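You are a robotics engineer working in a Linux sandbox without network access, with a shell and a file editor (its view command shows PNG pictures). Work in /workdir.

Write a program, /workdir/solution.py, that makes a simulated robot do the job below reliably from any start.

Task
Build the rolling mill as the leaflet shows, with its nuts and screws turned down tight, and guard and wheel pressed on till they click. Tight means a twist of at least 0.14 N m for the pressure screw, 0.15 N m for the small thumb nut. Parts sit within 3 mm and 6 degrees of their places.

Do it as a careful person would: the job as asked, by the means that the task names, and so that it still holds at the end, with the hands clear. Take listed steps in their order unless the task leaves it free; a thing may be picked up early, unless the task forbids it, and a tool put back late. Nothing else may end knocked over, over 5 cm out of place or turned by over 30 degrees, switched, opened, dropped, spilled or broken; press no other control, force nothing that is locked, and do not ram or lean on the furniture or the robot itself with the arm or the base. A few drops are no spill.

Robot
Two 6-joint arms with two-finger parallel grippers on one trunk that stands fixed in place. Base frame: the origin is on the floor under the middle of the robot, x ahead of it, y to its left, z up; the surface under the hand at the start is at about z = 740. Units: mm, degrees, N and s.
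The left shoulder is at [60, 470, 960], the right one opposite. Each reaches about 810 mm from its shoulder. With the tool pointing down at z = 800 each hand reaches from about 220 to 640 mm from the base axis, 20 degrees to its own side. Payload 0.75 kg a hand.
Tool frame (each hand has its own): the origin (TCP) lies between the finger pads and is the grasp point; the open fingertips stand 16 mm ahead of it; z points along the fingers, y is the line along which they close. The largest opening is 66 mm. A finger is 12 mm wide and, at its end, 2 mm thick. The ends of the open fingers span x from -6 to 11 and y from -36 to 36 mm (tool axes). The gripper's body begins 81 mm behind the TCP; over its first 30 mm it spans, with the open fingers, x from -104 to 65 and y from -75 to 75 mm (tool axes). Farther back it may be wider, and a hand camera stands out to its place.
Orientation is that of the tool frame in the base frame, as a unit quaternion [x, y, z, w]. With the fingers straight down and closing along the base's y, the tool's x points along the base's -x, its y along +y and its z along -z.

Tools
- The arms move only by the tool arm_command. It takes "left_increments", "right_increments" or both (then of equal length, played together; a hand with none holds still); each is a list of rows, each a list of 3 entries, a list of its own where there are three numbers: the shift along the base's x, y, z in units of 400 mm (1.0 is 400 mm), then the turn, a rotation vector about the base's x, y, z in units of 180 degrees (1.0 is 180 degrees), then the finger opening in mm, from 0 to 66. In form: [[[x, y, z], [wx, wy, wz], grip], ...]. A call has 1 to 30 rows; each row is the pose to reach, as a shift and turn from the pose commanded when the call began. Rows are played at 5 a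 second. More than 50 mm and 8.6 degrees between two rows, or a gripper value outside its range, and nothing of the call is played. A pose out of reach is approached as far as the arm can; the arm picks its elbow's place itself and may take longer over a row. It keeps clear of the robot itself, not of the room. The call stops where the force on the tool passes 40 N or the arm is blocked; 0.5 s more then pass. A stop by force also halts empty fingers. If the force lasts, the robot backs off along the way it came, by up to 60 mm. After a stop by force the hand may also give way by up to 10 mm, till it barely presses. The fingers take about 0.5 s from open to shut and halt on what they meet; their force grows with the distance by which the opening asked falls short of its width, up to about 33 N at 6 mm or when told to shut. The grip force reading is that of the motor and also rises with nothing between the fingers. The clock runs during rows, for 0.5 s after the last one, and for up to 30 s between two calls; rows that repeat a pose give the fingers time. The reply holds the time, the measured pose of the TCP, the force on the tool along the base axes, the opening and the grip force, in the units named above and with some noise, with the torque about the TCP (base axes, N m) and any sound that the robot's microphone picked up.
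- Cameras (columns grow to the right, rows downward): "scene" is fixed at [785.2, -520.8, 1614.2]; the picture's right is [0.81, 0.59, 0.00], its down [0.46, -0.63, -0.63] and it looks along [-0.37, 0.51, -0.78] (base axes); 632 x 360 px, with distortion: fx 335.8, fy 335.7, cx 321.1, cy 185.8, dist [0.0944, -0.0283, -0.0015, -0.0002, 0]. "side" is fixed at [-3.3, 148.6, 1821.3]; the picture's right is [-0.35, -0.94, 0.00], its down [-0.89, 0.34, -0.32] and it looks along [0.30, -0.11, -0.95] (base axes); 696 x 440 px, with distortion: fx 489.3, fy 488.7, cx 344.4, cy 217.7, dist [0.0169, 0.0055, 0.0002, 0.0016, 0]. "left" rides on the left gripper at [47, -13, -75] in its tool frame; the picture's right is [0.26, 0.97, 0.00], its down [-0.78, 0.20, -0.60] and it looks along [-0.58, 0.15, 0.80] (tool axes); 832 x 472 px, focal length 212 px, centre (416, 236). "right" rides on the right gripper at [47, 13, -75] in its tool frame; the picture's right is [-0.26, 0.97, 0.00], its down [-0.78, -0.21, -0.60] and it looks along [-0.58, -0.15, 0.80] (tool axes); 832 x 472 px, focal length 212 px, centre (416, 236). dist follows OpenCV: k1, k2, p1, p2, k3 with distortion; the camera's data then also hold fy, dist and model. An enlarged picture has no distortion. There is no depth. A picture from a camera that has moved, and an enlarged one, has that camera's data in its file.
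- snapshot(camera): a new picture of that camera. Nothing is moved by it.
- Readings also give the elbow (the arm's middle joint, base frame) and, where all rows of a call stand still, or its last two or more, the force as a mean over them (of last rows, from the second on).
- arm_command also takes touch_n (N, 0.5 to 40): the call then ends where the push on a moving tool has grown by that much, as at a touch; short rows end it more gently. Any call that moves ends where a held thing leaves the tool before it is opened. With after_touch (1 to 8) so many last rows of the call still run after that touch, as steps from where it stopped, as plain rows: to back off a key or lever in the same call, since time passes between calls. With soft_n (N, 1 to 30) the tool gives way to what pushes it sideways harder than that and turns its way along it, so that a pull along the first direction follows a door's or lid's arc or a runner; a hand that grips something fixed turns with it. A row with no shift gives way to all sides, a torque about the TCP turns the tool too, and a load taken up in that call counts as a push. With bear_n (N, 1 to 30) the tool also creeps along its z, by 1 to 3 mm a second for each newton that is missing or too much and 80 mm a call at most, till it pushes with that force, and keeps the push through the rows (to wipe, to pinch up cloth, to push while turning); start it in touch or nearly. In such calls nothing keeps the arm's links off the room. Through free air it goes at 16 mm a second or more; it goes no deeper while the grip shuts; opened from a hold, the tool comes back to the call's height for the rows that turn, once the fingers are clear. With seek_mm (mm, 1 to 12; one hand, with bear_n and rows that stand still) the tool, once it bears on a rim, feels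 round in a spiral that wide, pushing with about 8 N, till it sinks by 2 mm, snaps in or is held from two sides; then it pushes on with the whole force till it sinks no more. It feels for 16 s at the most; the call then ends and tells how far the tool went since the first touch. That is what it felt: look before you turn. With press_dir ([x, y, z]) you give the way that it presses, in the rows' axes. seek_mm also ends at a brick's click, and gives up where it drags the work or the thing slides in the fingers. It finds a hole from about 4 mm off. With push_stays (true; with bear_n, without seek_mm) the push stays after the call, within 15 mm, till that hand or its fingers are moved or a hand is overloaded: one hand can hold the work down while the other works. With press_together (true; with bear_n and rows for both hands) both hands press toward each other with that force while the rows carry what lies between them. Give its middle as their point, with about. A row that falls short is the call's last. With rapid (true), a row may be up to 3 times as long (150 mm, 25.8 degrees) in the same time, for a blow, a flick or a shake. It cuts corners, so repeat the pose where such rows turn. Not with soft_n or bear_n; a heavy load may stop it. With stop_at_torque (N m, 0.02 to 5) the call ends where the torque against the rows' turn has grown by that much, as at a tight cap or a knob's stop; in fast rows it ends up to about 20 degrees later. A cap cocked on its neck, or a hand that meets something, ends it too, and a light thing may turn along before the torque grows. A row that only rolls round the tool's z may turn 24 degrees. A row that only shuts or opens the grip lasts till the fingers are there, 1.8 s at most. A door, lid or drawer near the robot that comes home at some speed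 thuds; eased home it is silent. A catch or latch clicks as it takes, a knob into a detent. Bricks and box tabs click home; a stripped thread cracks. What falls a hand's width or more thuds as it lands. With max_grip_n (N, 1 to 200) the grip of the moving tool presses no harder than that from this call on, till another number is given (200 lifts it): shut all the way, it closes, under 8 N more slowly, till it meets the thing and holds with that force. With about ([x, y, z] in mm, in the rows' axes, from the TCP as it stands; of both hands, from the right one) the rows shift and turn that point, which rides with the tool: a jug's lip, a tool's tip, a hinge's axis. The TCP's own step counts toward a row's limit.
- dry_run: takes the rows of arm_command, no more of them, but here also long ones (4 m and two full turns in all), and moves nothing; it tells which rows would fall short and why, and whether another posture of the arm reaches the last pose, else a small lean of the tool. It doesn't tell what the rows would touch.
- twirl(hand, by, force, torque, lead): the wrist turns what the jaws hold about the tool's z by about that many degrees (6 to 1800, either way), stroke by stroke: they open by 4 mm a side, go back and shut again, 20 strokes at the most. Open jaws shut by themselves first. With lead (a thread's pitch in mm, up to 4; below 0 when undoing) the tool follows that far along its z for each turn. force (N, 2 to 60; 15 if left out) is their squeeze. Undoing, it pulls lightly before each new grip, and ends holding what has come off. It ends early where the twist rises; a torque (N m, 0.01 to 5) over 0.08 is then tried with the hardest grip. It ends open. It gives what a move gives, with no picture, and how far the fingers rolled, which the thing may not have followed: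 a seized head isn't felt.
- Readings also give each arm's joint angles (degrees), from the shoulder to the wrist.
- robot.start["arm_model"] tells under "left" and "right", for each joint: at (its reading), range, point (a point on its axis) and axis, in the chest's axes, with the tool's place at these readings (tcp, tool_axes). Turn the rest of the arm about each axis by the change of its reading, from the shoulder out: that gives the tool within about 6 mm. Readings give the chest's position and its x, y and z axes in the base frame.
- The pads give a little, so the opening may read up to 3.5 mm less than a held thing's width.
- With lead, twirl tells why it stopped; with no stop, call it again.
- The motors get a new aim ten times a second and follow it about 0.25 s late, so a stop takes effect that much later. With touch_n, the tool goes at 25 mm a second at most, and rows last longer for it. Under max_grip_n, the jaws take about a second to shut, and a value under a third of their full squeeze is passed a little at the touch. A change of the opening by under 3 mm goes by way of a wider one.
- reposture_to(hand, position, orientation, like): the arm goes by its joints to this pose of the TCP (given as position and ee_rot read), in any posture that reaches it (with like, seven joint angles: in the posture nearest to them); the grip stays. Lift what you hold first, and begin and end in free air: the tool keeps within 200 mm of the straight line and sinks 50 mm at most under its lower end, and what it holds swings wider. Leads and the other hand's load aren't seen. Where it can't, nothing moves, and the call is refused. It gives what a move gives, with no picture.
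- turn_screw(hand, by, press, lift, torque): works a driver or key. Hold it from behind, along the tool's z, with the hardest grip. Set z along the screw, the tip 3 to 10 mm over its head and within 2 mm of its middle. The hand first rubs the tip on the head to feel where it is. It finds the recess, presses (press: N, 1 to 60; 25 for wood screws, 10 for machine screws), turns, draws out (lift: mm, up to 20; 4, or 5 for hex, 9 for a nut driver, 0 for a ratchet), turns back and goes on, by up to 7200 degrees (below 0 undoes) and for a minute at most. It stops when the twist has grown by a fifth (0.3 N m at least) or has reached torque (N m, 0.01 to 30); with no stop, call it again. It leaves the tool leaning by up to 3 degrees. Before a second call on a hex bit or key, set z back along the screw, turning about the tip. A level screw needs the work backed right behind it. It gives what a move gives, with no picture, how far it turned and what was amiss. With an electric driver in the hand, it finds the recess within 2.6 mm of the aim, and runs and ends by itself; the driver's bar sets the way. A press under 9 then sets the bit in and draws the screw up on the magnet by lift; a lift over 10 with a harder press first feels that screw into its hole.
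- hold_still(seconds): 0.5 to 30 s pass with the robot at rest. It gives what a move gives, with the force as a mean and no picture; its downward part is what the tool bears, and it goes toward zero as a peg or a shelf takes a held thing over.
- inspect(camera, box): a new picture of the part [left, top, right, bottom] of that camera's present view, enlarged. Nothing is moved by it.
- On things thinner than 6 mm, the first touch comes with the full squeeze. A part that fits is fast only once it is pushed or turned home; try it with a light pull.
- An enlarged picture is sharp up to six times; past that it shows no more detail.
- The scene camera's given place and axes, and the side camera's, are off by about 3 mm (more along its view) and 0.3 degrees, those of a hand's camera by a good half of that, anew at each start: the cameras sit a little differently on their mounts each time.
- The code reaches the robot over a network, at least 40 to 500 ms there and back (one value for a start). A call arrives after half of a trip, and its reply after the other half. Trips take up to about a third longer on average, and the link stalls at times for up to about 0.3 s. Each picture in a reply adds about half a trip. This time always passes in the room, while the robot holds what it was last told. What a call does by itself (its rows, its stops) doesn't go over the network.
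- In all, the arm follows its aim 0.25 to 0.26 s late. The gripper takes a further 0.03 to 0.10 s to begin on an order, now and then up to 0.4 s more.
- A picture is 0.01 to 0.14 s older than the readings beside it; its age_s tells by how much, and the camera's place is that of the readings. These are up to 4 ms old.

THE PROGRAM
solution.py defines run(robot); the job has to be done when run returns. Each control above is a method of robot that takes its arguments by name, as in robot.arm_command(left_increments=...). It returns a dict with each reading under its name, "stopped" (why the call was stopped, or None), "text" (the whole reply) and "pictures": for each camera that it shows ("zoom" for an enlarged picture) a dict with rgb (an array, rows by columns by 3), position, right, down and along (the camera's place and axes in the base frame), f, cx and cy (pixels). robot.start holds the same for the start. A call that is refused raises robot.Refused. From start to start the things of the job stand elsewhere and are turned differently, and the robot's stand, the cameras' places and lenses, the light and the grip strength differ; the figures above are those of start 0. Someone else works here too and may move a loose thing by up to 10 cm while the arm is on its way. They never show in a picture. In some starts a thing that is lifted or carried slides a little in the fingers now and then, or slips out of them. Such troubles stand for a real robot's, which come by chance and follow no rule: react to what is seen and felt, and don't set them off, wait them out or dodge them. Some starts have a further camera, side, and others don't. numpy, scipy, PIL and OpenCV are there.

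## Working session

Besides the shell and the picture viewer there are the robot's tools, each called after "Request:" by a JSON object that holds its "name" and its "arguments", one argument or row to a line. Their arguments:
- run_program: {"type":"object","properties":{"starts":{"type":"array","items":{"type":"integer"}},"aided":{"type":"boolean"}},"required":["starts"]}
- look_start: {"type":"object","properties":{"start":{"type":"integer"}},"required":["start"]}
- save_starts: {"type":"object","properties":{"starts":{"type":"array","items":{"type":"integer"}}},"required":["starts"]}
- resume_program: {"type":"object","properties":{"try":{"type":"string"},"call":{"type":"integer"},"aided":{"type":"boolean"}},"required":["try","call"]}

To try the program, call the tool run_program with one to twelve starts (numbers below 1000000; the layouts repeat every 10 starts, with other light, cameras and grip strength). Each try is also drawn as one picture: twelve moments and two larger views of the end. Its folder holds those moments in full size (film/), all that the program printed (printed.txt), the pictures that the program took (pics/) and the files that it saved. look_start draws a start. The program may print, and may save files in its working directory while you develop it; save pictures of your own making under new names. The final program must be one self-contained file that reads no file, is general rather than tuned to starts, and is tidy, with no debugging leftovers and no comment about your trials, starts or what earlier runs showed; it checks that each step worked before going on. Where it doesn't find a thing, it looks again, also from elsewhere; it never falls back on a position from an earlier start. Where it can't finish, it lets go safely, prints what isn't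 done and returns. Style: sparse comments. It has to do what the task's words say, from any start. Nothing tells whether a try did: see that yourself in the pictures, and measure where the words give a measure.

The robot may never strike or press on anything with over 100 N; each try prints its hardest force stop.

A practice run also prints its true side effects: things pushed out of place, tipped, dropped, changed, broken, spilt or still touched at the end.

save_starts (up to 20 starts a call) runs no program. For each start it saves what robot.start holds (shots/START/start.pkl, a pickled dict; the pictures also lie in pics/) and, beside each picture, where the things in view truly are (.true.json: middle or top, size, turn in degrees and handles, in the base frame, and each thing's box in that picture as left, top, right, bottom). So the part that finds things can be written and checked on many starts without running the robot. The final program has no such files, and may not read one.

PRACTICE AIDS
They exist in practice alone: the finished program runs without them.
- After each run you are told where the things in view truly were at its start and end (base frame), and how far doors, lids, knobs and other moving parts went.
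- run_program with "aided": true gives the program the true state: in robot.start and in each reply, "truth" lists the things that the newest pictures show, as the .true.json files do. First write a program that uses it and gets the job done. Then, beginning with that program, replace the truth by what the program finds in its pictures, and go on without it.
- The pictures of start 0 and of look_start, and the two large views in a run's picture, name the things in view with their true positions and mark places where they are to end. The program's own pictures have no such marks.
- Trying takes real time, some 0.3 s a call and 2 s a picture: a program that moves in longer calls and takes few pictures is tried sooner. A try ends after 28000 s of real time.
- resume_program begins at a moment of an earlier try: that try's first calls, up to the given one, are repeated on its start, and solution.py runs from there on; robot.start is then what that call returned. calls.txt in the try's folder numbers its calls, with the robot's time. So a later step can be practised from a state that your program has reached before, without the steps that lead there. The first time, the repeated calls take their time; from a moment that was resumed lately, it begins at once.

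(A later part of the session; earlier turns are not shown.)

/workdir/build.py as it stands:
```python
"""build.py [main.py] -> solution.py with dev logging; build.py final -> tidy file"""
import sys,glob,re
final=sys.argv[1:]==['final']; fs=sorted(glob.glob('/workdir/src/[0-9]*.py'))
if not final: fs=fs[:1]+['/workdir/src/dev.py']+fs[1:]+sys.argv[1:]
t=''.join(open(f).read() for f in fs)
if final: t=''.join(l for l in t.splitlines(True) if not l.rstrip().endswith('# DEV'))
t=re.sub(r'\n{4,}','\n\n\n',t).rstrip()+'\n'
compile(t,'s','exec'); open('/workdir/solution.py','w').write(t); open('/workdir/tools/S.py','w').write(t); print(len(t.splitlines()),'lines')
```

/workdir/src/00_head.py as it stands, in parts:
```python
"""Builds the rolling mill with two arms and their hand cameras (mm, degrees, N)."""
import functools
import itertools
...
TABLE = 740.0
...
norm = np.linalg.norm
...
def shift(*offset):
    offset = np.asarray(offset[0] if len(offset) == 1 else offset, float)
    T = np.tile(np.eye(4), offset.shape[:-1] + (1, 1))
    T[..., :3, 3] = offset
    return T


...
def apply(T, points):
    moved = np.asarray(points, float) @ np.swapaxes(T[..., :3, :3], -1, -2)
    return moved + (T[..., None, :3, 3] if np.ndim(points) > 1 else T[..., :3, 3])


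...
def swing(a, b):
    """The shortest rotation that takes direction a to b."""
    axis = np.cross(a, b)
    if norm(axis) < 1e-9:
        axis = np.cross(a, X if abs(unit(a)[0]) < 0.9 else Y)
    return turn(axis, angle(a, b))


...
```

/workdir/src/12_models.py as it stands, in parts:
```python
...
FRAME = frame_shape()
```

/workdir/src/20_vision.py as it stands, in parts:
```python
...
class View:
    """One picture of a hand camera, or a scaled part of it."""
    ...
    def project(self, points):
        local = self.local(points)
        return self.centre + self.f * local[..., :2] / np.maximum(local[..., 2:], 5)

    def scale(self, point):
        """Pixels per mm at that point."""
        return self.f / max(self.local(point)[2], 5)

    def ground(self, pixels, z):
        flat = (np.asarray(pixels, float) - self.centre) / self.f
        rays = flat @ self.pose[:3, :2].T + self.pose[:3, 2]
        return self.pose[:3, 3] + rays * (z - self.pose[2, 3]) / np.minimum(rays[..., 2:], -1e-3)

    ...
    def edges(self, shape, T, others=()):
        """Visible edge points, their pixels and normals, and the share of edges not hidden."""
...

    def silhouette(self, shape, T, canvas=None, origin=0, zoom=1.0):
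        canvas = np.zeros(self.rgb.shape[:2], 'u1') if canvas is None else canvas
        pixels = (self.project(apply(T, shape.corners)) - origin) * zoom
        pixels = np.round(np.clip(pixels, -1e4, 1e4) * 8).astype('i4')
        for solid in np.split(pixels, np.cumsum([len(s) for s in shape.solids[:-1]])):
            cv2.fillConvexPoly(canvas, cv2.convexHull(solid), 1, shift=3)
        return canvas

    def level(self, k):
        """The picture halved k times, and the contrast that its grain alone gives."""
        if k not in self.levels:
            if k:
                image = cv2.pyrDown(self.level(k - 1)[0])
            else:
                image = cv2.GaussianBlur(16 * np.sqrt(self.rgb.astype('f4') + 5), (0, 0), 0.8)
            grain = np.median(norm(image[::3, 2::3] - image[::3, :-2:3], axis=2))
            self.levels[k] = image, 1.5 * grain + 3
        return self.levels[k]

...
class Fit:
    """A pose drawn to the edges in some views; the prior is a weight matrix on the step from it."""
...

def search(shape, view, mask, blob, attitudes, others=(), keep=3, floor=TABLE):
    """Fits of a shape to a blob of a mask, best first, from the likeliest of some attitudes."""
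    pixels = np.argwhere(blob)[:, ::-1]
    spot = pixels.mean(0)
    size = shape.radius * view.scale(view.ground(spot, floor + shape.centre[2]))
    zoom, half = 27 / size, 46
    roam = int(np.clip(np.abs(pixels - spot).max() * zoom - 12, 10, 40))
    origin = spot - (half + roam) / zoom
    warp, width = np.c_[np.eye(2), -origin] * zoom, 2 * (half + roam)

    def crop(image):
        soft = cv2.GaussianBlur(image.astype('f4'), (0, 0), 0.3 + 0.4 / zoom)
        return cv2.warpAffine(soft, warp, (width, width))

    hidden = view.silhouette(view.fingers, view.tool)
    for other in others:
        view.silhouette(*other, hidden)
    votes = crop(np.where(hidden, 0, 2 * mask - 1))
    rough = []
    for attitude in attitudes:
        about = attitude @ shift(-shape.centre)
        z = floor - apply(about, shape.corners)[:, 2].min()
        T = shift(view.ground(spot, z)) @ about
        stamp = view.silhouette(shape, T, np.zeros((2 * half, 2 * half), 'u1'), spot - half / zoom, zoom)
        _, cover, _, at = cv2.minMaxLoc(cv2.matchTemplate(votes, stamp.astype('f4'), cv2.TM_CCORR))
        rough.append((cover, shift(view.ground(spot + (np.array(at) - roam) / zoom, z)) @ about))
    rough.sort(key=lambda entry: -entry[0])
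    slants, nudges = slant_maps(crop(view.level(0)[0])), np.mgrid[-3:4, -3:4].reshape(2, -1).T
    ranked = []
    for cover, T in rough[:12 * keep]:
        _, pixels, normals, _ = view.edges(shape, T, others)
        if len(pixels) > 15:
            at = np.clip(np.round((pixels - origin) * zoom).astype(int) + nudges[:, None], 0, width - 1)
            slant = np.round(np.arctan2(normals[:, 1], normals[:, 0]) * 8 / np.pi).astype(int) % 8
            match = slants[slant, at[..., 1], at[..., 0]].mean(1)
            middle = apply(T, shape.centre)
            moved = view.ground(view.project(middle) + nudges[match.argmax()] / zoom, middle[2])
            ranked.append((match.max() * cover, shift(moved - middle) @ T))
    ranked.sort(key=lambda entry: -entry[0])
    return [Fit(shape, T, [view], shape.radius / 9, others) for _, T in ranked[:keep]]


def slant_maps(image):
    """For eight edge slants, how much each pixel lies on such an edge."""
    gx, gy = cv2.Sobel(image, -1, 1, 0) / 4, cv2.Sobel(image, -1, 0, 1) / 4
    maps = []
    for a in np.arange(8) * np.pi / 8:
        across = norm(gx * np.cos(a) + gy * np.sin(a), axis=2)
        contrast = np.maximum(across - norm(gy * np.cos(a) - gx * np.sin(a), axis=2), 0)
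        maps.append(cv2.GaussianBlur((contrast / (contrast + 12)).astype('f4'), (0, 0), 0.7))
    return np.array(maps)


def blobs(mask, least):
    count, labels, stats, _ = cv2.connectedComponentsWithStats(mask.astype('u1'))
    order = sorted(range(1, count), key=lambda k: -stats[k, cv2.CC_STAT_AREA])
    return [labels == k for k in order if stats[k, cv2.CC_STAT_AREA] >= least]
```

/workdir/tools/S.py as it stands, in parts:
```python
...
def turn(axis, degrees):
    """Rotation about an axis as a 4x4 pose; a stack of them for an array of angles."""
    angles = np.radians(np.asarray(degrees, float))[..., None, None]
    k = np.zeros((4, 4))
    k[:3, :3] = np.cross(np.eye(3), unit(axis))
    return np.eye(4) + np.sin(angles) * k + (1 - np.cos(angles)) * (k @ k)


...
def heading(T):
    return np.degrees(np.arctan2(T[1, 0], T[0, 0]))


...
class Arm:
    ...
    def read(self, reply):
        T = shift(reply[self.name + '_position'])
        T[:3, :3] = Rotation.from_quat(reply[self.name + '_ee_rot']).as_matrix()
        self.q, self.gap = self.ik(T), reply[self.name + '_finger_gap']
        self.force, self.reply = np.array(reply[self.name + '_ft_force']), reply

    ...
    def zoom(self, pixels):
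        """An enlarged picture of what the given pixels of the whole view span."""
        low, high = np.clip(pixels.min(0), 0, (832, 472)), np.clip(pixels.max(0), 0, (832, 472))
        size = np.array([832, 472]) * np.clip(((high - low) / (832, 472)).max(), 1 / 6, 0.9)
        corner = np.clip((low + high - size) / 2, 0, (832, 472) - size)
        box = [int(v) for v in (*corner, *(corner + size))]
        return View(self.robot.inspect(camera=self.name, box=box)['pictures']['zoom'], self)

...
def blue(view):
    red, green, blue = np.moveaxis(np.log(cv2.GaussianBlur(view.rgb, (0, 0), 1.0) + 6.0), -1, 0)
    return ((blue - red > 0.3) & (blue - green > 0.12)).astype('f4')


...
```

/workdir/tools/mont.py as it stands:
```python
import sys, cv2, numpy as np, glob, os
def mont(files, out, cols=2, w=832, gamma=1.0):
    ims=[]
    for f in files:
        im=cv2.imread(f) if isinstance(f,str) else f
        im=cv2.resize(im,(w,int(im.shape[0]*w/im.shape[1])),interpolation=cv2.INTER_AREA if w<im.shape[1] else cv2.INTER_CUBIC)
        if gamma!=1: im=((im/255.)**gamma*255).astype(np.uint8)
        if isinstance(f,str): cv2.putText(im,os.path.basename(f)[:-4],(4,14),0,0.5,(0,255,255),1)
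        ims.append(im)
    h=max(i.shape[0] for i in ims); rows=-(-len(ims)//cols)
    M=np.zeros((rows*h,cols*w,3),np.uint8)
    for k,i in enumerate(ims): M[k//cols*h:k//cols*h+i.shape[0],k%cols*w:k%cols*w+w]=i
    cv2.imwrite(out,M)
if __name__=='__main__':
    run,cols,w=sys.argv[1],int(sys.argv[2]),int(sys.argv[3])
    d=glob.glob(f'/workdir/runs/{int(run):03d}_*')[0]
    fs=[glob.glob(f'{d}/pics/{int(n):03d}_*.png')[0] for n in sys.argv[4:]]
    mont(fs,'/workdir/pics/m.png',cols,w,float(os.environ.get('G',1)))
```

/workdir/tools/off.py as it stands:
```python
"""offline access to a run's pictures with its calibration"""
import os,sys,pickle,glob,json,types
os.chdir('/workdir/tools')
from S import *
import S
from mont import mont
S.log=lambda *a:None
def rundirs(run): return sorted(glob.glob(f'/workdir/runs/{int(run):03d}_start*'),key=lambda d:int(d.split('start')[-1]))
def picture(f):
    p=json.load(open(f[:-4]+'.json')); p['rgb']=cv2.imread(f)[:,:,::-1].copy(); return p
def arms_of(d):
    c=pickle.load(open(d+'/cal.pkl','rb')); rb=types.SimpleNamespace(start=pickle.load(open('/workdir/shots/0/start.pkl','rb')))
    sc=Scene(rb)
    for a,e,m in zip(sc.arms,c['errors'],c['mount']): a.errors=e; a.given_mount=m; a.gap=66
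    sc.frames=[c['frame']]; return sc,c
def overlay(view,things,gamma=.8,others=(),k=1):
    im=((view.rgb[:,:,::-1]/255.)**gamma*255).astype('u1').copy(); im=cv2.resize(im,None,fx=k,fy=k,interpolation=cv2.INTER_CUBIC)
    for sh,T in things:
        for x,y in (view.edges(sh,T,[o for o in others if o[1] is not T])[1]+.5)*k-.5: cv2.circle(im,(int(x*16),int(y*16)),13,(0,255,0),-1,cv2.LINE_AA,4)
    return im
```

Request:
{"name": "run_program", "arguments": {
  "starts": [0,1,2,3,4,5,6,7,8,9]
}}

```text
start 0: the program ran to its end; ended at 135 s after 62 calls; force stops 0; side effects: none; picture: runs/008_start0/film.png
truly, at the start (base frame, mm): mill frame middle [461.0, 80.0, 810.0], turned 145.0 degrees; long roller middle [509.0, 310.0, 773.0], turned 0.0 degrees; short roller middle [572.0, 324.0, 773.0], turned 0.0 degrees; half bearing middle [308.0, 93.0, 748.0], turned 89.0 degrees; double bearing middle [305.0, 309.0, 756.0], turned 80.0 degrees; half bearing middle [443.0, 380.0, 757.0], turned -90.0 degrees; feed table middle [491.0, -158.0, 782.0], turned -84.0 degrees; cheek yoke middle [440.0, -267.0, 766.0], turned -90.0 degrees; half bearing middle [329.0, 247.0, 753.0], turned 180.0 degrees; double bearing middle [334.0, 489.0, 756.0], turned -56.0 degrees; half bearing middle [371.0, 380.0, 757.0], turned -90.0 degrees; feed table middle [438.0, -407.0, 773.0], turned 33.0 degrees; cheek yoke middle [440.0, -319.0, 766.0], turned -90.0 degrees; pressure screw middle [313.0, -259.0, 770.0], turned 175.0 degrees; small thumb nut middle [382.0, -188.0, 756.0], turned 75.0 degrees; small thumb nut middle [364.0, -448.0, 747.0], turned 85.0 degrees
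truly, at the end (base frame, mm): mill frame middle [461.0, 80.0, 810.0], turned 145.0 degrees; long roller middle [509.0, 310.0, 773.0], turned 0.0 degrees; short roller middle [572.0, 324.0, 773.0], turned 0.0 degrees; half bearing middle [308.0, 93.0, 748.0], turned 89.0 degrees; double bearing middle [305.0, 309.0, 756.0], turned 80.0 degrees; half bearing middle [443.0, 380.0, 757.0], turned -90.0 degrees; feed table middle [491.0, -158.0, 782.0], turned -84.0 degrees; cheek yoke middle [440.0, -267.0, 766.0], turned -90.0 degrees; half bearing middle [329.0, 247.0, 753.0], turned 180.0 degrees; double bearing middle [334.0, 489.0, 756.0], turned -56.0 degrees; half bearing middle [371.0, 380.0, 757.0], turned -90.0 degrees; feed table middle [438.0, -407.0, 773.0], turned 33.0 degrees; cheek yoke middle [440.0, -319.0, 766.0], turned -90.0 degrees; pressure screw middle [313.0, -259.0, 770.0], turned 175.0 degrees; small thumb nut middle [382.0, -188.0, 756.0], turned 75.0 degrees; small thumb nut middle [364.0, -448.0, 747.0], turned 85.0 degrees
t 134.8 cpu 12

start 1: the program ran to its end; ended at 119 s after 52 calls; force stops 0; side effects: none; picture: runs/008_start1/film.png
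truly, at the start (base frame, mm): mill frame middle [490.0, 60.0, 810.0], turned -90.0 degrees; long roller middle [516.0, 329.0, 773.0], turned -3.0 degrees; short roller middle [580.0, 339.0, 773.0], turned -3.0 degrees; half bearing middle [436.0, 303.0, 757.0], turned 80.0 degrees; double bearing middle [370.0, 219.0, 762.0], turned 151.0 degrees; half bearing middle [454.0, 403.0, 757.0], turned -93.0 degrees; feed table middle [354.0, -11.0, 773.0], turned 26.0 degrees; cheek yoke middle [424.0, -146.0, 758.0], turned -120.0 degrees; half bearing middle [546.0, 177.0, 748.0], turned 7.0 degrees; double bearing middle [470.0, 480.0, 752.0], turned -93.0 degrees; half bearing middle [382.0, 407.0, 757.0], turned -93.0 degrees; feed table middle [317.0, -389.0, 773.0], turned -164.0 degrees; cheek yoke middle [604.0, -397.0, 749.0], turned 75.0 degrees; pressure screw middle [598.0, -1.0, 770.0], turned -94.0 degrees; small thumb nut middle [454.0, -417.0, 747.0], turned -103.0 degrees; small thumb nut middle [629.0, -219.0, 751.0], turned -79.0 degrees
truly, at the end (base frame, mm): mill frame middle [490.0, 60.0, 810.0], turned -90.0 degrees; long roller middle [516.0, 329.0, 773.0], turned -3.0 degrees; short roller middle [580.0, 339.0, 773.0], turned -3.0 degrees; half bearing middle [436.0, 303.0, 757.0], turned 80.0 degrees; double bearing middle [370.0, 219.0, 762.0], turned 151.0 degrees; half bearing middle [454.0, 403.0, 757.0], turned -93.0 degrees; feed table middle [354.0, -11.0, 773.0], turned 26.0 degrees; cheek yoke middle [424.0, -146.0, 758.0], turned -120.0 degrees; half bearing middle [546.0, 177.0, 748.0], turned 7.0 degrees; double bearing middle [470.0, 480.0, 752.0], turned -93.0 degrees; half bearing middle [382.0, 407.0, 757.0], turned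 -93.0 degrees; feed table middle [317.0, -389.0, 773.0], turned -164.0 degrees; cheek yoke middle [604.0, -397.0, 749.0], turned 75.0 degrees; pressure screw middle [598.0, -1.0, 770.0], turned -94.0 degrees; small thumb nut middle [454.0, -417.0, 747.0], turned -103.0 degrees; small thumb nut middle [629.0, -219.0, 751.0], turned -79.0 degrees
t 118.9 cpu 7

start 2: the program ran to its end; ended at 111 s after 50 calls; force stops 0; side effects: none; picture: runs/008_start2/film.png
truly, at the start (base frame, mm): mill frame middle [526.0, 96.0, 810.0], turned -95.0 degrees; long roller middle [509.0, 310.0, 773.0], turned 0.0 degrees; short roller middle [572.0, 324.0, 773.0], turned 0.0 degrees; half bearing middle [665.0, 345.0, 748.0], turned 151.0 degrees; double bearing middle [465.0, 456.0, 752.0], turned 78.0 degrees; half bearing middle [443.0, 380.0, 757.0], turned -90.0 degrees; feed table middle [497.0, -150.0, 782.0], turned 15.0 degrees; cheek yoke middle [470.0, -67.0, 749.0], turned -89.0 degrees; half bearing middle [394.0, 121.0, 748.0], turned 62.0 degrees; double bearing middle [352.0, 286.0, 765.0], turned -163.0 degrees; half bearing middle [371.0, 380.0, 757.0], turned -90.0 degrees; feed table middle [327.0, -386.0, 773.0], turned -94.0 degrees; cheek yoke middle [434.0, -367.0, 749.0], turned 104.0 degrees; pressure screw middle [560.0, -48.0, 770.0], turned -111.0 degrees; small thumb nut middle [339.0, 159.0, 747.0], turned 166.0 degrees; small thumb nut middle [664.0, -184.0, 747.0], turned -125.0 degrees
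truly, at the end (base frame, mm): mill frame middle [526.0, 96.0, 810.0], turned -95.0 degrees; long roller middle [509.0, 310.0, 773.0], turned 0.0 degrees; short roller middle [572.0, 324.0, 773.0], turned 0.0 degrees; half bearing middle [665.0, 345.0, 748.0], turned 151.0 degrees; double bearing middle [465.0, 456.0, 752.0], turned 78.0 degrees; half bearing middle [443.0, 380.0, 757.0], turned -90.0 degrees; feed table middle [497.0, -150.0, 782.0], turned 15.0 degrees; cheek yoke middle [470.0, -67.0, 749.0], turned -89.0 degrees; half bearing middle [394.0, 121.0, 748.0], turned 62.0 degrees; double bearing middle [352.0, 286.0, 765.0], turned -163.0 degrees; half bearing middle [371.0, 380.0, 757.0], turned -90.0 degrees; feed table middle [327.0, -386.0, 773.0], turned -94.0 degrees; cheek yoke middle [434.0, -367.0, 749.0], turned 104.0 degrees; pressure screw middle [560.0, -48.0, 770.0], turned -111.0 degrees; small thumb nut middle [339.0, 159.0, 747.0], turned 166.0 degrees; small thumb nut middle [664.0, -184.0, 747.0], turned -125.0 degrees
t 110.1 cpu 6

start 3: the program ran to its end; ended at 104 s after 48 calls; force stops 0; side effects: none; picture: runs/008_start3/film.png
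truly, at the start (base frame, mm): mill frame middle [592.0, -21.0, 810.0], turned 90.0 degrees; long roller middle [559.0, 260.0, 773.0], turned 0.0 degrees; short roller middle [622.0, 274.0, 773.0], turned 0.0 degrees; half bearing middle [445.0, 124.0, 748.0], turned -179.0 degrees; double bearing middle [651.0, 162.0, 765.0], turned -168.0 degrees; half bearing middle [493.0, 330.0, 757.0], turned -90.0 degrees; feed table middle [412.0, -12.0, 773.0], turned 62.0 degrees; cheek yoke middle [632.0, -444.0, 749.0], turned 70.0 degrees; half bearing middle [396.0, 246.0, 757.0], turned 87.0 degrees; double bearing middle [348.0, 138.0, 756.0], turned 22.0 degrees; half bearing middle [421.0, 330.0, 757.0], turned -90.0 degrees; feed table middle [547.0, -246.0, 782.0], turned -21.0 degrees; cheek yoke middle [458.0, -383.0, 762.0], turned -24.0 degrees; pressure screw middle [397.0, 75.0, 770.0], turned 87.0 degrees; small thumb nut middle [389.0, -83.0, 747.0], turned -175.0 degrees; small thumb nut middle [465.0, -130.0, 749.0], turned -153.0 degrees
truly, at the end (base frame, mm): mill frame middle [592.0, -21.0, 810.0], turned 90.0 degrees; long roller middle [559.0, 260.0, 773.0], turned 0.0 degrees; short roller middle [622.0, 274.0, 773.0], turned 0.0 degrees; half bearing middle [445.0, 124.0, 748.0], turned -179.0 degrees; double bearing middle [651.0, 162.0, 765.0], turned -168.0 degrees; half bearing middle [493.0, 330.0, 757.0], turned -90.0 degrees; feed table middle [412.0, -12.0, 773.0], turned 62.0 degrees; cheek yoke middle [632.0, -444.0, 749.0], turned 70.0 degrees; half bearing middle [396.0, 246.0, 757.0], turned 87.0 degrees; double bearing middle [348.0, 138.0, 756.0], turned 22.0 degrees; half bearing middle [421.0, 330.0, 757.0], turned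 -90.0 degrees; feed table middle [547.0, -246.0, 782.0], turned -21.0 degrees; cheek yoke middle [458.0, -383.0, 762.0], turned -24.0 degrees; pressure screw middle [397.0, 75.0, 770.0], turned 87.0 degrees; small thumb nut middle [389.0, -83.0, 747.0], turned -175.0 degrees; small thumb nut middle [465.0, -130.0, 749.0], turned -153.0 degrees
t 103.7 cpu 6

start 4: the program ran to its end; ended at 113 s after 49 calls; force stops 0; side effects: none; picture: runs/008_start4/film.png
truly, at the start (base frame, mm): mill frame middle [535.0, -43.0, 810.0], turned -88.0 degrees; long roller middle [527.0, 214.0, 773.0], turned -3.0 degrees; short roller middle [591.0, 225.0, 773.0], turned -3.0 degrees; half bearing middle [530.0, 67.0, 748.0], turned -102.0 degrees; double bearing middle [415.0, 80.0, 756.0], turned 129.0 degrees; half bearing middle [465.0, 288.0, 757.0], turned -93.0 degrees; feed table middle [385.0, -288.0, 782.0], turned -52.0 degrees; cheek yoke middle [440.0, -367.0, 766.0], turned -90.0 degrees; half bearing middle [587.0, 120.0, 757.0], turned -70.0 degrees; double bearing middle [310.0, 25.0, 756.0], turned -98.0 degrees; half bearing middle [393.0, 291.0, 757.0], turned -93.0 degrees; feed table middle [506.0, -537.0, 773.0], turned -16.0 degrees; cheek yoke middle [341.0, -435.0, 758.0], turned -44.0 degrees; pressure screw middle [422.0, -207.0, 779.0], turned -157.0 degrees; small thumb nut middle [347.0, -77.0, 747.0], turned -6.0 degrees; small thumb nut middle [613.0, -356.0, 756.0], turned 73.0 degrees
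truly, at the end (base frame, mm): mill frame middle [535.0, -43.0, 810.0], turned -88.0 degrees; long roller middle [527.0, 214.0, 773.0], turned -3.0 degrees; short roller middle [591.0, 225.0, 773.0], turned -3.0 degrees; half bearing middle [530.0, 67.0, 748.0], turned -102.0 degrees; double bearing middle [415.0, 80.0, 756.0], turned 129.0 degrees; half bearing middle [465.0, 288.0, 757.0], turned -93.0 degrees; feed table middle [385.0, -288.0, 782.0], turned -52.0 degrees; cheek yoke middle [440.0, -367.0, 766.0], turned -90.0 degrees; half bearing middle [587.0, 120.0, 757.0], turned -70.0 degrees; double bearing middle [310.0, 25.0, 756.0], turned -98.0 degrees; half bearing middle [393.0, 291.0, 757.0], turned -93.0 degrees; feed table middle [506.0, -537.0, 773.0], turned -16.0 degrees; cheek yoke middle [341.0, -435.0, 758.0], turned -44.0 degrees; pressure screw middle [422.0, -207.0, 779.0], turned -157.0 degrees; small thumb nut middle [347.0, -77.0, 747.0], turned -6.0 degrees; small thumb nut middle [613.0, -356.0, 756.0], turned 73.0 degrees
t 112.7 cpu 6

start 5: the program ran to its end; ended at 111 s after 51 calls; force stops 0; side effects: none; picture: runs/008_start5/film.png
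truly, at the start (base frame, mm): mill frame middle [427.0, 41.0, 810.0], turned 98.0 degrees; long roller middle [459.0, 260.0, 773.0], turned 0.0 degrees; short roller middle [522.0, 274.0, 773.0], turned 0.0 degrees; half bearing middle [277.0, -68.0, 748.0], turned -101.0 degrees; double bearing middle [475.0, 407.0, 752.0], turned 64.0 degrees; half bearing middle [393.0, 330.0, 757.0], turned -90.0 degrees; feed table middle [634.0, -247.0, 773.0], turned 8.0 degrees; cheek yoke middle [310.0, -437.0, 749.0], turned -64.0 degrees; half bearing middle [406.0, 423.0, 748.0], turned -173.0 degrees; double bearing middle [562.0, 79.0, 756.0], turned -101.0 degrees; half bearing middle [321.0, 330.0, 757.0], turned -90.0 degrees; feed table middle [423.0, -287.0, 782.0], turned 162.0 degrees; cheek yoke middle [400.0, -113.0, 749.0], turned -84.0 degrees; pressure screw middle [551.0, -98.0, 770.0], turned 50.0 degrees; small thumb nut middle [685.0, -350.0, 747.0], turned 14.0 degrees; small thumb nut middle [272.0, -119.0, 747.0], turned 1.0 degrees
truly, at the end (base frame, mm): mill frame middle [427.0, 41.0, 810.0], turned 98.0 degrees; long roller middle [459.0, 260.0, 773.0], turned 0.0 degrees; short roller middle [522.0, 274.0, 773.0], turned 0.0 degrees; half bearing middle [277.0, -68.0, 748.0], turned -101.0 degrees; double bearing middle [475.0, 407.0, 752.0], turned 64.0 degrees; half bearing middle [393.0, 330.0, 757.0], turned -90.0 degrees; feed table middle [634.0, -247.0, 773.0], turned 8.0 degrees; cheek yoke middle [310.0, -437.0, 749.0], turned -64.0 degrees; half bearing middle [406.0, 423.0, 748.0], turned -173.0 degrees; double bearing middle [562.0, 79.0, 756.0], turned -101.0 degrees; half bearing middle [321.0, 330.0, 757.0], turned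 -90.0 degrees; feed table middle [423.0, -287.0, 782.0], turned 162.0 degrees; cheek yoke middle [400.0, -113.0, 749.0], turned -84.0 degrees; pressure screw middle [551.0, -98.0, 770.0], turned 50.0 degrees; small thumb nut middle [685.0, -350.0, 747.0], turned 14.0 degrees; small thumb nut middle [272.0, -119.0, 747.0], turned 1.0 degrees
t 110.5 cpu 7

start 6: the program ran to its end; ended at 115 s after 52 calls; force stops 0; side effects: none; picture: runs/008_start6/film.png
truly, at the start (base frame, mm): mill frame middle [398.0, -74.0, 810.0], turned 90.0 degrees; long roller middle [519.0, 212.0, 773.0], turned -2.0 degrees; short roller middle [583.0, 224.0, 773.0], turned -2.0 degrees; half bearing middle [411.0, 129.0, 757.0], turned 173.0 degrees; double bearing middle [407.0, 203.0, 765.0], turned -123.0 degrees; half bearing middle [456.0, 285.0, 757.0], turned -92.0 degrees; feed table middle [483.0, -261.0, 782.0], turned 47.0 degrees; cheek yoke middle [608.0, -229.0, 758.0], turned -173.0 degrees; half bearing middle [511.0, 335.0, 754.0], turned 161.0 degrees; double bearing middle [304.0, 53.0, 756.0], turned -26.0 degrees; half bearing middle [384.0, 287.0, 757.0], turned -92.0 degrees; feed table middle [565.0, -87.0, 773.0], turned -71.0 degrees; cheek yoke middle [367.0, -420.0, 758.0], turned -111.0 degrees; pressure screw middle [294.0, -347.0, 770.0], turned 147.0 degrees; small thumb nut middle [650.0, -328.0, 747.0], turned 149.0 degrees; small thumb nut middle [483.0, -417.0, 756.0], turned 91.0 degrees
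truly, at the end (base frame, mm): mill frame middle [398.0, -74.0, 810.0], turned 90.0 degrees; long roller middle [519.0, 212.0, 773.0], turned -2.0 degrees; short roller middle [583.0, 224.0, 773.0], turned -2.0 degrees; half bearing middle [411.0, 129.0, 757.0], turned 173.0 degrees; double bearing middle [407.0, 203.0, 765.0], turned -123.0 degrees; half bearing middle [456.0, 285.0, 757.0], turned -92.0 degrees; feed table middle [483.0, -261.0, 782.0], turned 47.0 degrees; cheek yoke middle [608.0, -229.0, 758.0], turned -173.0 degrees; half bearing middle [511.0, 335.0, 754.0], turned 161.0 degrees; double bearing middle [304.0, 53.0, 756.0], turned -26.0 degrees; half bearing middle [384.0, 287.0, 757.0], turned -92.0 degrees; feed table middle [565.0, -87.0, 773.0], turned -71.0 degrees; cheek yoke middle [367.0, -420.0, 758.0], turned -111.0 degrees; pressure screw middle [294.0, -347.0, 770.0], turned 147.0 degrees; small thumb nut middle [650.0, -328.0, 747.0], turned 149.0 degrees; small thumb nut middle [483.0, -417.0, 756.0], turned 91.0 degrees
t 114.4 cpu 7

start 7: the program ran to its end; ended at 104 s after 49 calls; force stops 0; side effects: none; picture: runs/008_start7/film.png
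truly, at the start (base frame, mm): mill frame middle [444.0, 112.0, 810.0], turned -93.0 degrees; long roller middle [459.0, 360.0, 773.0], turned 0.0 degrees; short roller middle [522.0, 374.0, 773.0], turned 0.0 degrees; half bearing middle [617.0, 447.0, 748.0], turned -79.0 degrees; double bearing middle [569.0, 240.0, 762.0], turned 22.0 degrees; half bearing middle [393.0, 430.0, 757.0], turned -90.0 degrees; feed table middle [323.0, -141.0, 782.0], turned -133.0 degrees; cheek yoke middle [442.0, -367.0, 749.0], turned -146.0 degrees; half bearing middle [314.0, 382.0, 757.0], turned 128.0 degrees; double bearing middle [395.0, 229.0, 761.0], turned -158.0 degrees; half bearing middle [321.0, 430.0, 757.0], turned -90.0 degrees; feed table middle [281.0, 72.0, 773.0], turned -161.0 degrees; cheek yoke middle [433.0, -135.0, 758.0], turned -160.0 degrees; pressure screw middle [456.0, -52.0, 779.0], turned 55.0 degrees; small thumb nut middle [298.0, -320.0, 747.0], turned 90.0 degrees; small thumb nut middle [487.0, -170.0, 756.0], turned -82.0 degrees
truly, at the end (base frame, mm): mill frame middle [444.0, 112.0, 810.0], turned -93.0 degrees; long roller middle [459.0, 360.0, 773.0], turned 0.0 degrees; short roller middle [522.0, 374.0, 773.0], turned 0.0 degrees; half bearing middle [617.0, 447.0, 748.0], turned -79.0 degrees; double bearing middle [569.0, 240.0, 762.0], turned 22.0 degrees; half bearing middle [393.0, 430.0, 757.0], turned -90.0 degrees; feed table middle [323.0, -141.0, 782.0], turned -133.0 degrees; cheek yoke middle [442.0, -367.0, 749.0], turned -146.0 degrees; half bearing middle [314.0, 382.0, 757.0], turned 128.0 degrees; double bearing middle [395.0, 229.0, 761.0], turned -158.0 degrees; half bearing middle [321.0, 430.0, 757.0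], turned -90.0 degrees; feed table middle [281.0, 72.0, 773.0], turned -161.0 degrees; cheek yoke middle [433.0, -135.0, 758.0], turned -160.0 degrees; pressure screw middle [456.0, -52.0, 779.0], turned 55.0 degrees; small thumb nut middle [298.0, -320.0, 747.0], turned 90.0 degrees; small thumb nut middle [487.0, -170.0, 756.0], turned -82.0 degrees
t 103.6 cpu 7

start 8: the program ran to its end; ended at 109 s after 50 calls; force stops 0; side effects: none; picture: runs/008_start8/film.png
truly, at the start (base frame, mm): mill frame middle [500.0, 56.0, 810.0], turned -118.0 degrees; long roller middle [522.0, 288.0, 773.0], turned 0.0 degrees; short roller middle [585.0, 302.0, 773.0], turned 0.0 degrees; half bearing middle [345.0, 30.0, 748.0], turned -144.0 degrees; double bearing middle [534.0, 444.0, 756.0], turned -77.0 degrees; half bearing middle [456.0, 359.0, 757.0], turned -90.0 degrees; feed table middle [524.0, -113.0, 782.0], turned 109.0 degrees; cheek yoke middle [451.0, -250.0, 765.0], turned -69.0 degrees; half bearing middle [318.0, 147.0, 748.0], turned -12.0 degrees; double bearing middle [315.0, -43.0, 756.0], turned -59.0 degrees; half bearing middle [384.0, 359.0, 757.0], turned -90.0 degrees; feed table middle [571.0, -405.0, 773.0], turned -67.0 degrees; cheek yoke middle [386.0, -408.0, 749.0], turned -124.0 degrees; pressure screw middle [301.0, -235.0, 770.0], turned -166.0 degrees; small thumb nut middle [399.0, -129.0, 756.0], turned 73.0 degrees; small thumb nut middle [326.0, 86.0, 747.0], turned -149.0 degrees
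truly, at the end (base frame, mm): mill frame middle [500.0, 56.0, 810.0], turned -118.0 degrees; long roller middle [522.0, 288.0, 773.0], turned 0.0 degrees; short roller middle [585.0, 302.0, 773.0], turned 0.0 degrees; half bearing middle [345.0, 30.0, 748.0], turned -144.0 degrees; double bearing middle [534.0, 444.0, 756.0], turned -77.0 degrees; half bearing middle [456.0, 359.0, 757.0], turned -90.0 degrees; feed table middle [524.0, -113.0, 782.0], turned 109.0 degrees; cheek yoke middle [451.0, -250.0, 765.0], turned -69.0 degrees; half bearing middle [318.0, 147.0, 748.0], turned -12.0 degrees; double bearing middle [315.0, -43.0, 756.0], turned -59.0 degrees; half bearing middle [384.0, 359.0, 757.0], turned -90.0 degrees; feed table middle [571.0, -405.0, 773.0], turned -67.0 degrees; cheek yoke middle [386.0, -408.0, 749.0], turned -124.0 degrees; pressure screw middle [301.0, -235.0, 770.0], turned -166.0 degrees; small thumb nut middle [399.0, -129.0, 756.0], turned 73.0 degrees; small thumb nut middle [326.0, 86.0, 747.0], turned -149.0 degrees
t 108.6 cpu 7

start 9: the program ran to its end; ended at 110 s after 48 calls; force stops 0; side effects: none; picture: runs/008_start9/film.png
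truly, at the start (base frame, mm): mill frame middle [554.0, 105.0, 810.0], turned 138.0 degrees; long roller middle [559.0, 360.0, 773.0], turned 0.0 degrees; short roller middle [622.0, 374.0, 773.0], turned 0.0 degrees; half bearing middle [388.0, 155.0, 748.0], turned -132.0 degrees; double bearing middle [395.0, 484.0, 762.0], turned 179.0 degrees; half bearing middle [493.0, 430.0, 757.0], turned -90.0 degrees; feed table middle [369.0, -84.0, 773.0], turned -178.0 degrees; cheek yoke middle [675.0, -327.0, 749.0], turned -74.0 degrees; half bearing middle [366.0, 278.0, 748.0], turned 146.0 degrees; double bearing middle [634.0, 506.0, 752.0], turned -91.0 degrees; half bearing middle [421.0, 430.0, 757.0], turned -90.0 degrees; feed table middle [738.0, -174.0, 773.0], turned 139.0 degrees; cheek yoke middle [480.0, -316.0, 755.0], turned 167.0 degrees; pressure screw middle [591.0, -61.0, 779.0], turned 165.0 degrees; small thumb nut middle [401.0, -355.0, 747.0], turned 176.0 degrees; small thumb nut middle [528.0, -371.0, 747.0], turned -25.0 degrees
truly, at the end (base frame, mm): mill frame middle [554.0, 105.0, 810.0], turned 138.0 degrees; long roller middle [559.0, 360.0, 773.0], turned 0.0 degrees; short roller middle [622.0, 374.0, 773.0], turned 0.0 degrees; half bearing middle [388.0, 155.0, 748.0], turned -132.0 degrees; double bearing middle [395.0, 484.0, 762.0], turned 179.0 degrees; half bearing middle [493.0, 430.0, 757.0], turned -90.0 degrees; feed table middle [369.0, -84.0, 773.0], turned -178.0 degrees; cheek yoke middle [675.0, -327.0, 749.0], turned -74.0 degrees; half bearing middle [366.0, 278.0, 748.0], turned 146.0 degrees; double bearing middle [634.0, 506.0, 752.0], turned -91.0 degrees; half bearing middle [421.0, 430.0, 757.0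], turned -90.0 degrees; feed table middle [738.0, -174.0, 773.0], turned 139.0 degrees; cheek yoke middle [480.0, -316.0, 755.0], turned 167.0 degrees; pressure screw middle [591.0, -61.0, 779.0], turned 165.0 degrees; small thumb nut middle [401.0, -355.0, 747.0], turned 176.0 degrees; small thumb nut middle [528.0, -371.0, 747.0], turned -25.0 degrees
t 109.8 cpu 7
```

```bash
cd /workdir
for s in 0 1 2 3 4 5 6 7 8 9; do echo "== $s $(grep -c ^note runs/008_start$s/log.txt) $(grep ^find runs/008_start$s/log.txt | cut -c6- | tr '\n' ' ')"; grep "^note left" runs/008_start$s/log.txt | tail -1 | sed 's/.*err//; s/frame.*//';  grep "^note right" runs/008_start$s/log.txt | tail -1| sed 's/.*err//'; done; cut -c1-75 runs/008_start3/log.txt
```

```text
== 0 10 [0.85, 0.85, 0.85, 0.26, 0.75, 0.75, 0.75, 0.25] [0.26, 0.24, 0.24, 0.25, 0.26, 0.25, 0.24, 0.26] [0.23, 0.25, 0.23, 0.22, 0.28, 0.25, 0.23, 0.24] [0.33, 0.28, 0.3, 0.34, 0.29, 0.28, 0.3, 0.29] [0.79, 0.79, 0.79, 0.33, 0.85, 0.85, 0.85, 0.32] 
 [-0. 0.02 -0.05 0.27 -0.85 -2.53 -0.02 0.08 -0.02 0.87 1.9 0.83] 
 [-0. 0.4 -0.76 -2.36 -2.45 1.45 0.06 -0.05 0.01 -0.53 0.27 0.98] frame [469.93 80.38 143.64]
== 1 11 [0.26, 0.75, 0.28, 0.75, 0.28, 0.81, 0.24, 0.81] [0.85, 0.85, 0.47, 0.3, 0.74, 0.74, 0.75, 0.3] 
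 [-0. -0.02 0.07 3.42 -1.47 -0.3 0.12 0.04 -0. -0.36 0.38 -1.9 ] 
 [-0. -0.03 0.46 -1. -0.8 -1.42 -0.09 -0.09 -0.03 -1.8 0.26 0.68] frame [492.38 45.31 -89.83]
== 2 8 [0.69, 0.69, 0.75, 0.75, 0.75, 0.75, 0.69, 0.69] [0.84, 0.84, 0.84, 0.32, 0.74, 0.74, 0.74, 0.3] 
 [-0. 0.36 -0.61 2.02 0.45 1.28 -0.11 0.34 -0.02 0.49 0.46 1.26] 
 [-0. -0.29 0.64 -2.74 -0.37 3.11 0.03 0.07 0.04 2.18 -0.08 -2.89] frame [532.03 73.85 -95.12]
== 3 8 [0.82, 0.82, 0.82, 0.82, 0.72, 0.72, 0.72, 0.72] [0.78, 0.78, 0.78, 0.85, 0.85, 0.85, 0.85, 0.78] 
 [-0. -0.13 -0.19 0.61 0.02 3.89 0.09 -0.12 -0.04 1.41 -0.44 0.61] 
 [-0. 0.23 -0.26 -1.96 -0.41 -2.3 -0.17 0.01 0.01 -1.49 -2.25 0.94] frame [598.48 -16.46 89.32]
== 4 9 [0.78, 0.71, 0.71, 0.78, 0.71, 0.78, 0.78, 0.71] [0.84, 0.84, 0.84, 0.34, 0.75, 0.75, 0.75, 0.34] 
 [-0. 0.06 0.23 -2.31 0.13 2.09 -0.1 0.07 -0.03 -1.15 0.8 1.11] 
 [-0. 0.06 0.01 -4.28 -1.95 0.89 -0.02 -0.03 -0.01 -0.11 0.9 -1.99] frame [553.16 -70.64 -89.81]
== 5 10 [0.82, 0.33, 0.81, 0.22, 0.73, 0.32, 0.73, 0.24] [0.78, 0.73, 0.78, 0.73, 0.73, 0.78, 0.73, 0.78] 
 [-0. 0.03 0.1 2.49 0.08 -1.71 0.09 -0.01 0.03 -0.93 -0.66 -0.34] 
 [-0. 0.03 0.19 -0.49 -0.14 -2.51 0.01 0.07 -0.01 0.83 -0.8 -0.22] frame [425.31 51.8 98.03]
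== 6 10 [0.8, 0.8, 0.8, 0.7, 0.7, 0.7, 0.7, 0.8] [0.81, 0.87, 0.81, 0.46, 0.87, 0.81, 0.87, 0.81] 
 [-0. 0.05 0.64 -3.08 1.32 0.84 -0.08 0.02 0.04 1.34 -2.91 -3.87] 
 [-0. 0.58 -0.22 -6.72 -1.04 -0.13 0.02 -0.09 0.01 0.02 -0.38 -0.41] frame [417.46 -79.82 87.87]
== 7 10 [0.85, 0.85, 0.79, 0.79, 0.79, 0.79, 0.85, 0.85] [0.82, 0.72, 0.72, 0.33, 0.72, 0.82, 0.82, 0.31] 
 [-0. -0.22 0.37 2.76 -1.55 0.18 0. 0.1 0.01 -0.8 -0.49 -0.15] 
 [-0. -0.03 -0.19 3.66 -1.32 -1.21 -0.19 -0. -0.01 -1.21 -0.39 0.42] frame [438.12 109.47 -92.38]
== 8 10 [0.34, 0.33, 0.3, 0.49, 0.37, 0.46, 0.34, 0.85] [0.86, 0.86, 0.75, 0.86, 0.75, 0.75, 0.86, 0.75] 
 [-0. 0.26 0.19 -4.44 1.11 -0.11 -0.11 -0.04 0.01 -0.15 -0.32 2.82] 
 [-0. -0.16 0.34 1. -1.52 -3.08 0.09 0.03 -0.02 -0.47 -0.55 -0.53] frame [ 494.21 48.04 -117.4 ]
== 9 9 [0.82, 0.72, 0.82, 0.82, 0.72, 0.82, 0.72, 0.72] [0.72, 0.32, 0.32, 0.72, 0.77, 0.34, 0.32, 0.77] 
 [-0. -0.1 -0.04 2.42 -0.55 -1.48 -0.18 0.04 0.04 0.34 -1.14 1.14] 
 [-0. 0.36 -0.3 -1.15 -0.11 0.05 0.16 0.19 -0.04 -0.62 1.65 0.61] frame [548.81 109.56 138.09]
find [0.82, 0.82, 0.82, 0.82, 0.72, 0.72, 0.72, 0.72]
note left 0.82 1.00 miss [-0.04 -0.01 0.03 0. -0.01 0. ] err [-0. -0.09 -0.
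note left 0.83 0.95 miss [ 0.26 -0.07 0.06 0.18 0.02 -0.43] err [ 0. -0.2 0
note left 0.86 1.00 miss [ 0.22 -0.19 0.54 -0.02 0.05 0.14] err [-0. -0.13 
t 35.70 cpu 3.06
find [0.78, 0.78, 0.78, 0.85, 0.85, 0.85, 0.85, 0.78]
note right 0.85 1.00 miss [ 0.04 0.01 0.05 -0. 0. 0. ] err [ 0. -0. -0.03 -
note right 0.87 0.90 miss [ 0.11 -0.21 -0.4 0.25 -0.06 0.18] err [-0. -0. -
note right 0.83 0.83 miss [ 0.22 -0.43 0.1 0.42 0.02 -0.37] err [-0. 0.33 -
note right 0.87 0.92 miss [-0.21 0.12 -0.05 -0.06 0.19 -0.25] err [-0. 0.31
note right 0.84 0.98 miss [-0.65 -0.27 0.16 0.26 0.46 -1.33] err [-0. 0.23 
t 70.60 cpu 6.12
```

```bash
cd /workdir/tools && ls ../runs/008_start0/pics/*.png | sed 's/.*\///; s/.png//' | tr '\n' ' '; cat > t1.py <<'E'
from off import *
import time
ims=[]
for st,k,ai in((0,6,1),(0,8,1),(8,0,0),(1,0,0)):
    d=f'/workdir/runs/008_start{st}'; sc,c=arms_of(d); a=sc.arms[ai]; a.errors=np.zeros(12)
    f=sorted(glob.glob(d+'/pics/*zoom.png'))[k]; v=View(picture(f),a); m=blue(v); t=time.time()
    fits=search(FRAME,v,m,blobs(m,3000)[0],turn(Z,np.arange(0,360,5)),keep=4); print(f,time.time()-t,[(round(float(f.score),2),round(heading(f.pose))) for f in fits])
    im=overlay(v,[(FRAME,fits[0].pose)]); cv2.drawContours(im,cv2.findContours(m.astype('u1'),1,1)[0],-1,(0,0,255),1); ims.append(im)
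mont(ims,'../pics/m.png',2,700)
E
python3 t1.py
```

```text
000_left 000_right 000_scene 000_side 005_left 008_zoom 011_zoom 015_zoom 019_zoom 023_zoom 028_right 031_zoom 034_right 036_zoom 039_right 041_zoom 044_right 046_zoom 049_zoom 051_zoom 054_zoom 058_zoom 062_right 064_right 066_right 069_right 073_left 075_left 078_left 080_left /workdir/runs/008_start0/pics/036_zoom.png 1.1232385635375977 [(0.23, -126), (0.25, -127), (0.23, -122), (0.22, 52)]
/workdir/runs/008_start0/pics/046_zoom.png 1.0823657512664795 [(0.79, -35), (0.79, -35), (0.79, -35), (0.33, -24)]
/workdir/runs/008_start8/pics/008_zoom.png 1.113335132598877 [(0.34, 52), (0.33, 57), (0.3, 51), (0.49, 65)]
/workdir/runs/008_start1/pics/008_zoom.png 1.0175349712371826 [(0.26, 109), (0.75, 88), (0.28, 109), (0.75, 88)]
```

View /workdir/pics/m.png

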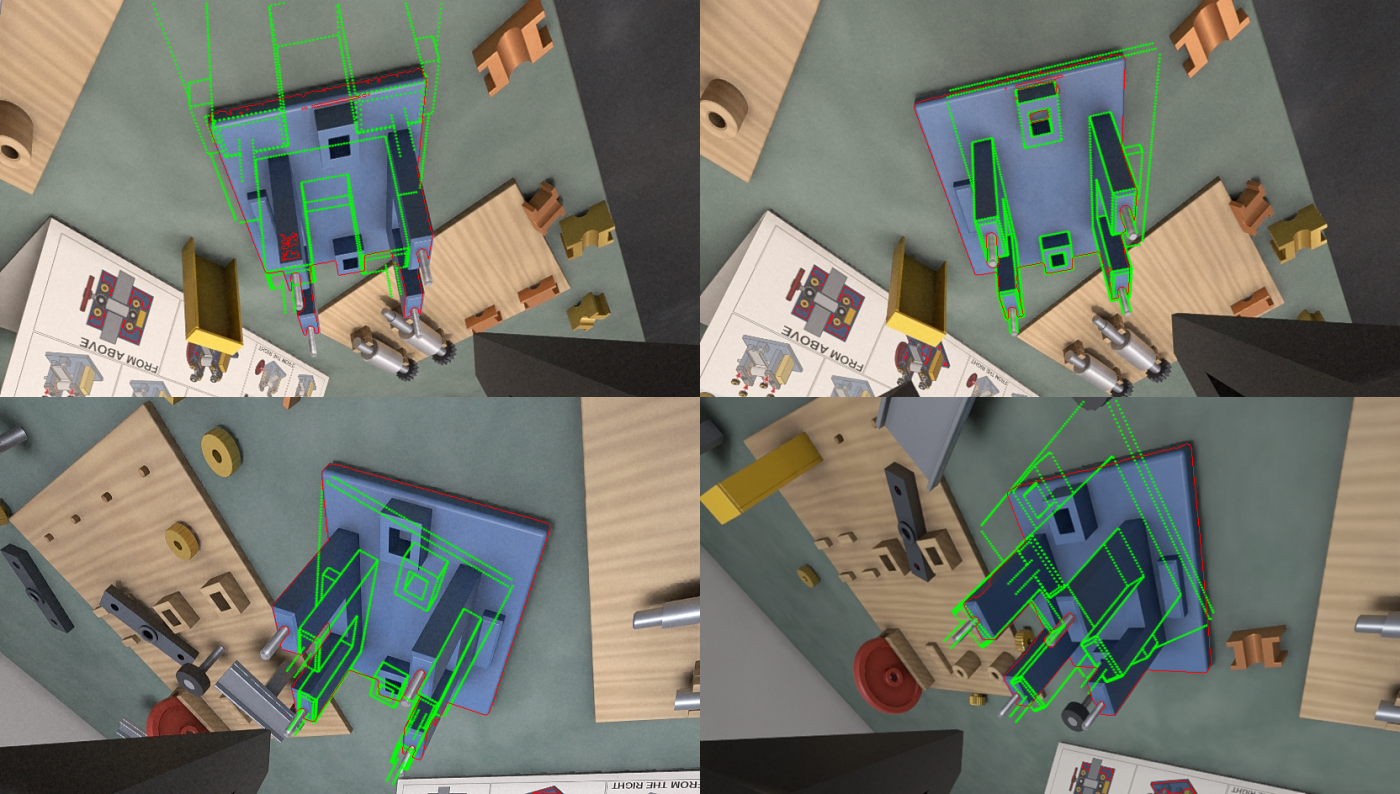

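```bash
cd /workdir && python3 - <<'E'
t=open('src/20_vision.py').read()
a=t.index('    def silhouette('); b=t.index('    def level(')
t=t[:a]+'''    def silhouette(self, *things):
        canvas = np.zeros(self.rgb.shape[:2], 'u1')
        for shape, T in things:
            pixels = np.round(np.clip(self.project(apply(T, shape.corners)), -1e4, 1e4) * 8).astype('i4')
            for solid in np.split(pixels, np.cumsum([len(s) for s in shape.solids[:-1]])):
                cv2.fillConvexPoly(canvas, cv2.convexHull(solid), 1, shift=3)
        return canvas

    def aimed(self, point, scale, size):
        """A small view from the same place straight at the point, and a warp of pictures into it."""
        view = copy.copy(self)
        local = self.local(point)
        view.pose, view.f = self.pose @ swing(Z, local), scale * norm(local)
        view.centre, view.rgb = np.full(2, size // 2), np.zeros((size, size, 3), 'u1')
        rays = np.dstack([*(np.mgrid[:size, :size][::-1] - size // 2), np.full((size, size), view.f)])
        source = self.project(apply(view.pose, rays)).astype('f4')
        blur = 0.3 + 0.4 * self.scale(point) / scale
        return view, lambda image: cv2.remap(cv2.GaussianBlur(image.astype('f4'), (0, 0), blur),
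                                             source, None, cv2.INTER_LINEAR)

'''+t[b:]
a=t.index('def search('); b=t.index('def slant_maps(')
t=t[:a]+'''def search(shape, view, mask, blob, attitudes, others=(), keep=3, floor=TABLE):
    """Fits of a shape to a blob of a mask, from those attitudes that cover and match it best."""
    seed = view.ground(np.argwhere(blob).mean(0)[::-1], floor + shape.centre[2])
    small, warp = view.aimed(seed, 28 / shape.radius, 130)
    votes = warp(np.where(view.silhouette((view.fingers, view.tool), *others), 0, 2 * mask - 1))
    slants, nudges = slant_maps(warp(view.level(0)[0])), np.mgrid[-3:4, -3:4].reshape(2, -1).T

    def slid(T, pixels):
        middle = apply(T, shape.centre)
        return shift(small.ground(small.project(middle) + pixels, middle[2]) - middle) @ T

    def cover(T):
        stamp = small.silhouette((shape, T))
        x, y, w, h = cv2.boundingRect(stamp)
        if not w * h:
            return 0.0, T
        covers = cv2.matchTemplate(votes, stamp[y:y + h, x:x + w].astype('f4'), cv2.TM_CCORR)
        _, best, _, at = cv2.minMaxLoc(covers)
        return best, slid(T, np.subtract(at, (x, y)))

    def match(covered, T):
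        _, pixels, normals, _ = small.edges(shape, T, others)
        if len(pixels) < 15:
            return 0.0, T
        at = np.clip(np.round(pixels).astype(int) + nudges[:, None], 0, 129)
        slant = np.round(np.arctan2(normals[:, 1], normals[:, 0]) * 8 / np.pi).astype(int) % 8
        matches = slants[slant, at[..., 1], at[..., 0]].mean(1)
        return matches.max() * covered, slid(T, nudges[matches.argmax()])

    def ranked(entries):
        return [T for _, T in sorted(entries, key=lambda entry: -entry[0])]

    poses = [resting(shape, attitude, seed, floor) for attitude in attitudes]
    poses = ranked(cover(slid(T, small.centre - small.project(apply(T, shape.centre)))) for T in poses)
    poses = ranked(match(*cover(T)) for T in poses[:14 * keep])
    return [Fit(shape, T, [view], shape.radius / 9, others) for T in poses[:keep]]


def resting(shape, attitude, spot, floor=TABLE):
    about = attitude @ shift(-shape.centre)
    return shift(spot[0], spot[1], floor - apply(about, shape.corners)[:, 2].min()) @ about


'''+t[b:]
open('src/20_vision.py','w').write(t)
t=open('src/00_head.py').read(); t=t.replace('import functools','import copy\nimport functools'); open('src/00_head.py','w').write(t)
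E
python3 build.py; cd tools; cat > t1.py <<'E'
from off import *
import time
for d in rundirs(8):
    sc,c=arms_of(d); fs=sorted(glob.glob(d+'/pics/*.png'))[4:]; out=[]
    for p,f in zip(fs,fs[1:]):
        if 'zoom' in f and 'zoom' not in p and 'side' not in p:
            a=sc.arms['right' in p]; a.errors=np.zeros(12); v=View(picture(f),a); m=blue(v); t=time.time()
            fits=search(FRAME,v,m,blobs(m,3000)[0],turn(Z,np.arange(0,360,5)),keep=3); out.append([round(float(f.score),2) for f in fits])
    print(out,round(time.time()-t,2))
E
python3 t1.py; cat > t2.py <<'E'
from off import *
ims=[]
for st in sys.argv[1:]:
    fs=sorted(glob.glob(f'/workdir/runs/008_start{st}/pics/*.png'))[-8:]
    ims+=[cv2.imread(f)[:260] for f in fs]
mont(ims,'../pics/m.png',2,832)
E
python3 t2.py 6
```

```text
813 lines
[[0.85, 0.85, 0.85], [0.79, 0.79, 0.79], [0.79, 0.79, 0.79], [0.79, 0.79, 0.73], [0.85, 0.85, 0.85]] 1.01
[[0.81, 0.81, 0.75], [0.85, 0.85, 0.85]] 1.19
[[0.75, 0.75, 0.75], [0.84, 0.84, 0.84]] 1.03
[[0.82, 0.82, 0.82], [0.85, 0.85, 0.85]] 0.94
[[0.78, 0.78, 0.71], [0.84, 0.84, 0.84]] 1.0
[[0.81, 0.81, 0.81], [0.78, 0.78, 0.78]] 0.89
[[0.8, 0.8, 0.8], [0.87, 0.87, 0.81]] 1.02
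[[0.85, 0.85, 0.85], [0.82, 0.82, 0.82]] 0.95
[[0.85, 0.85, 0.85], [0.86, 0.86, 0.86]] 0.94
[[0.82, 0.82, 0.82], [0.77, 0.77, 0.72]] 0.97
```

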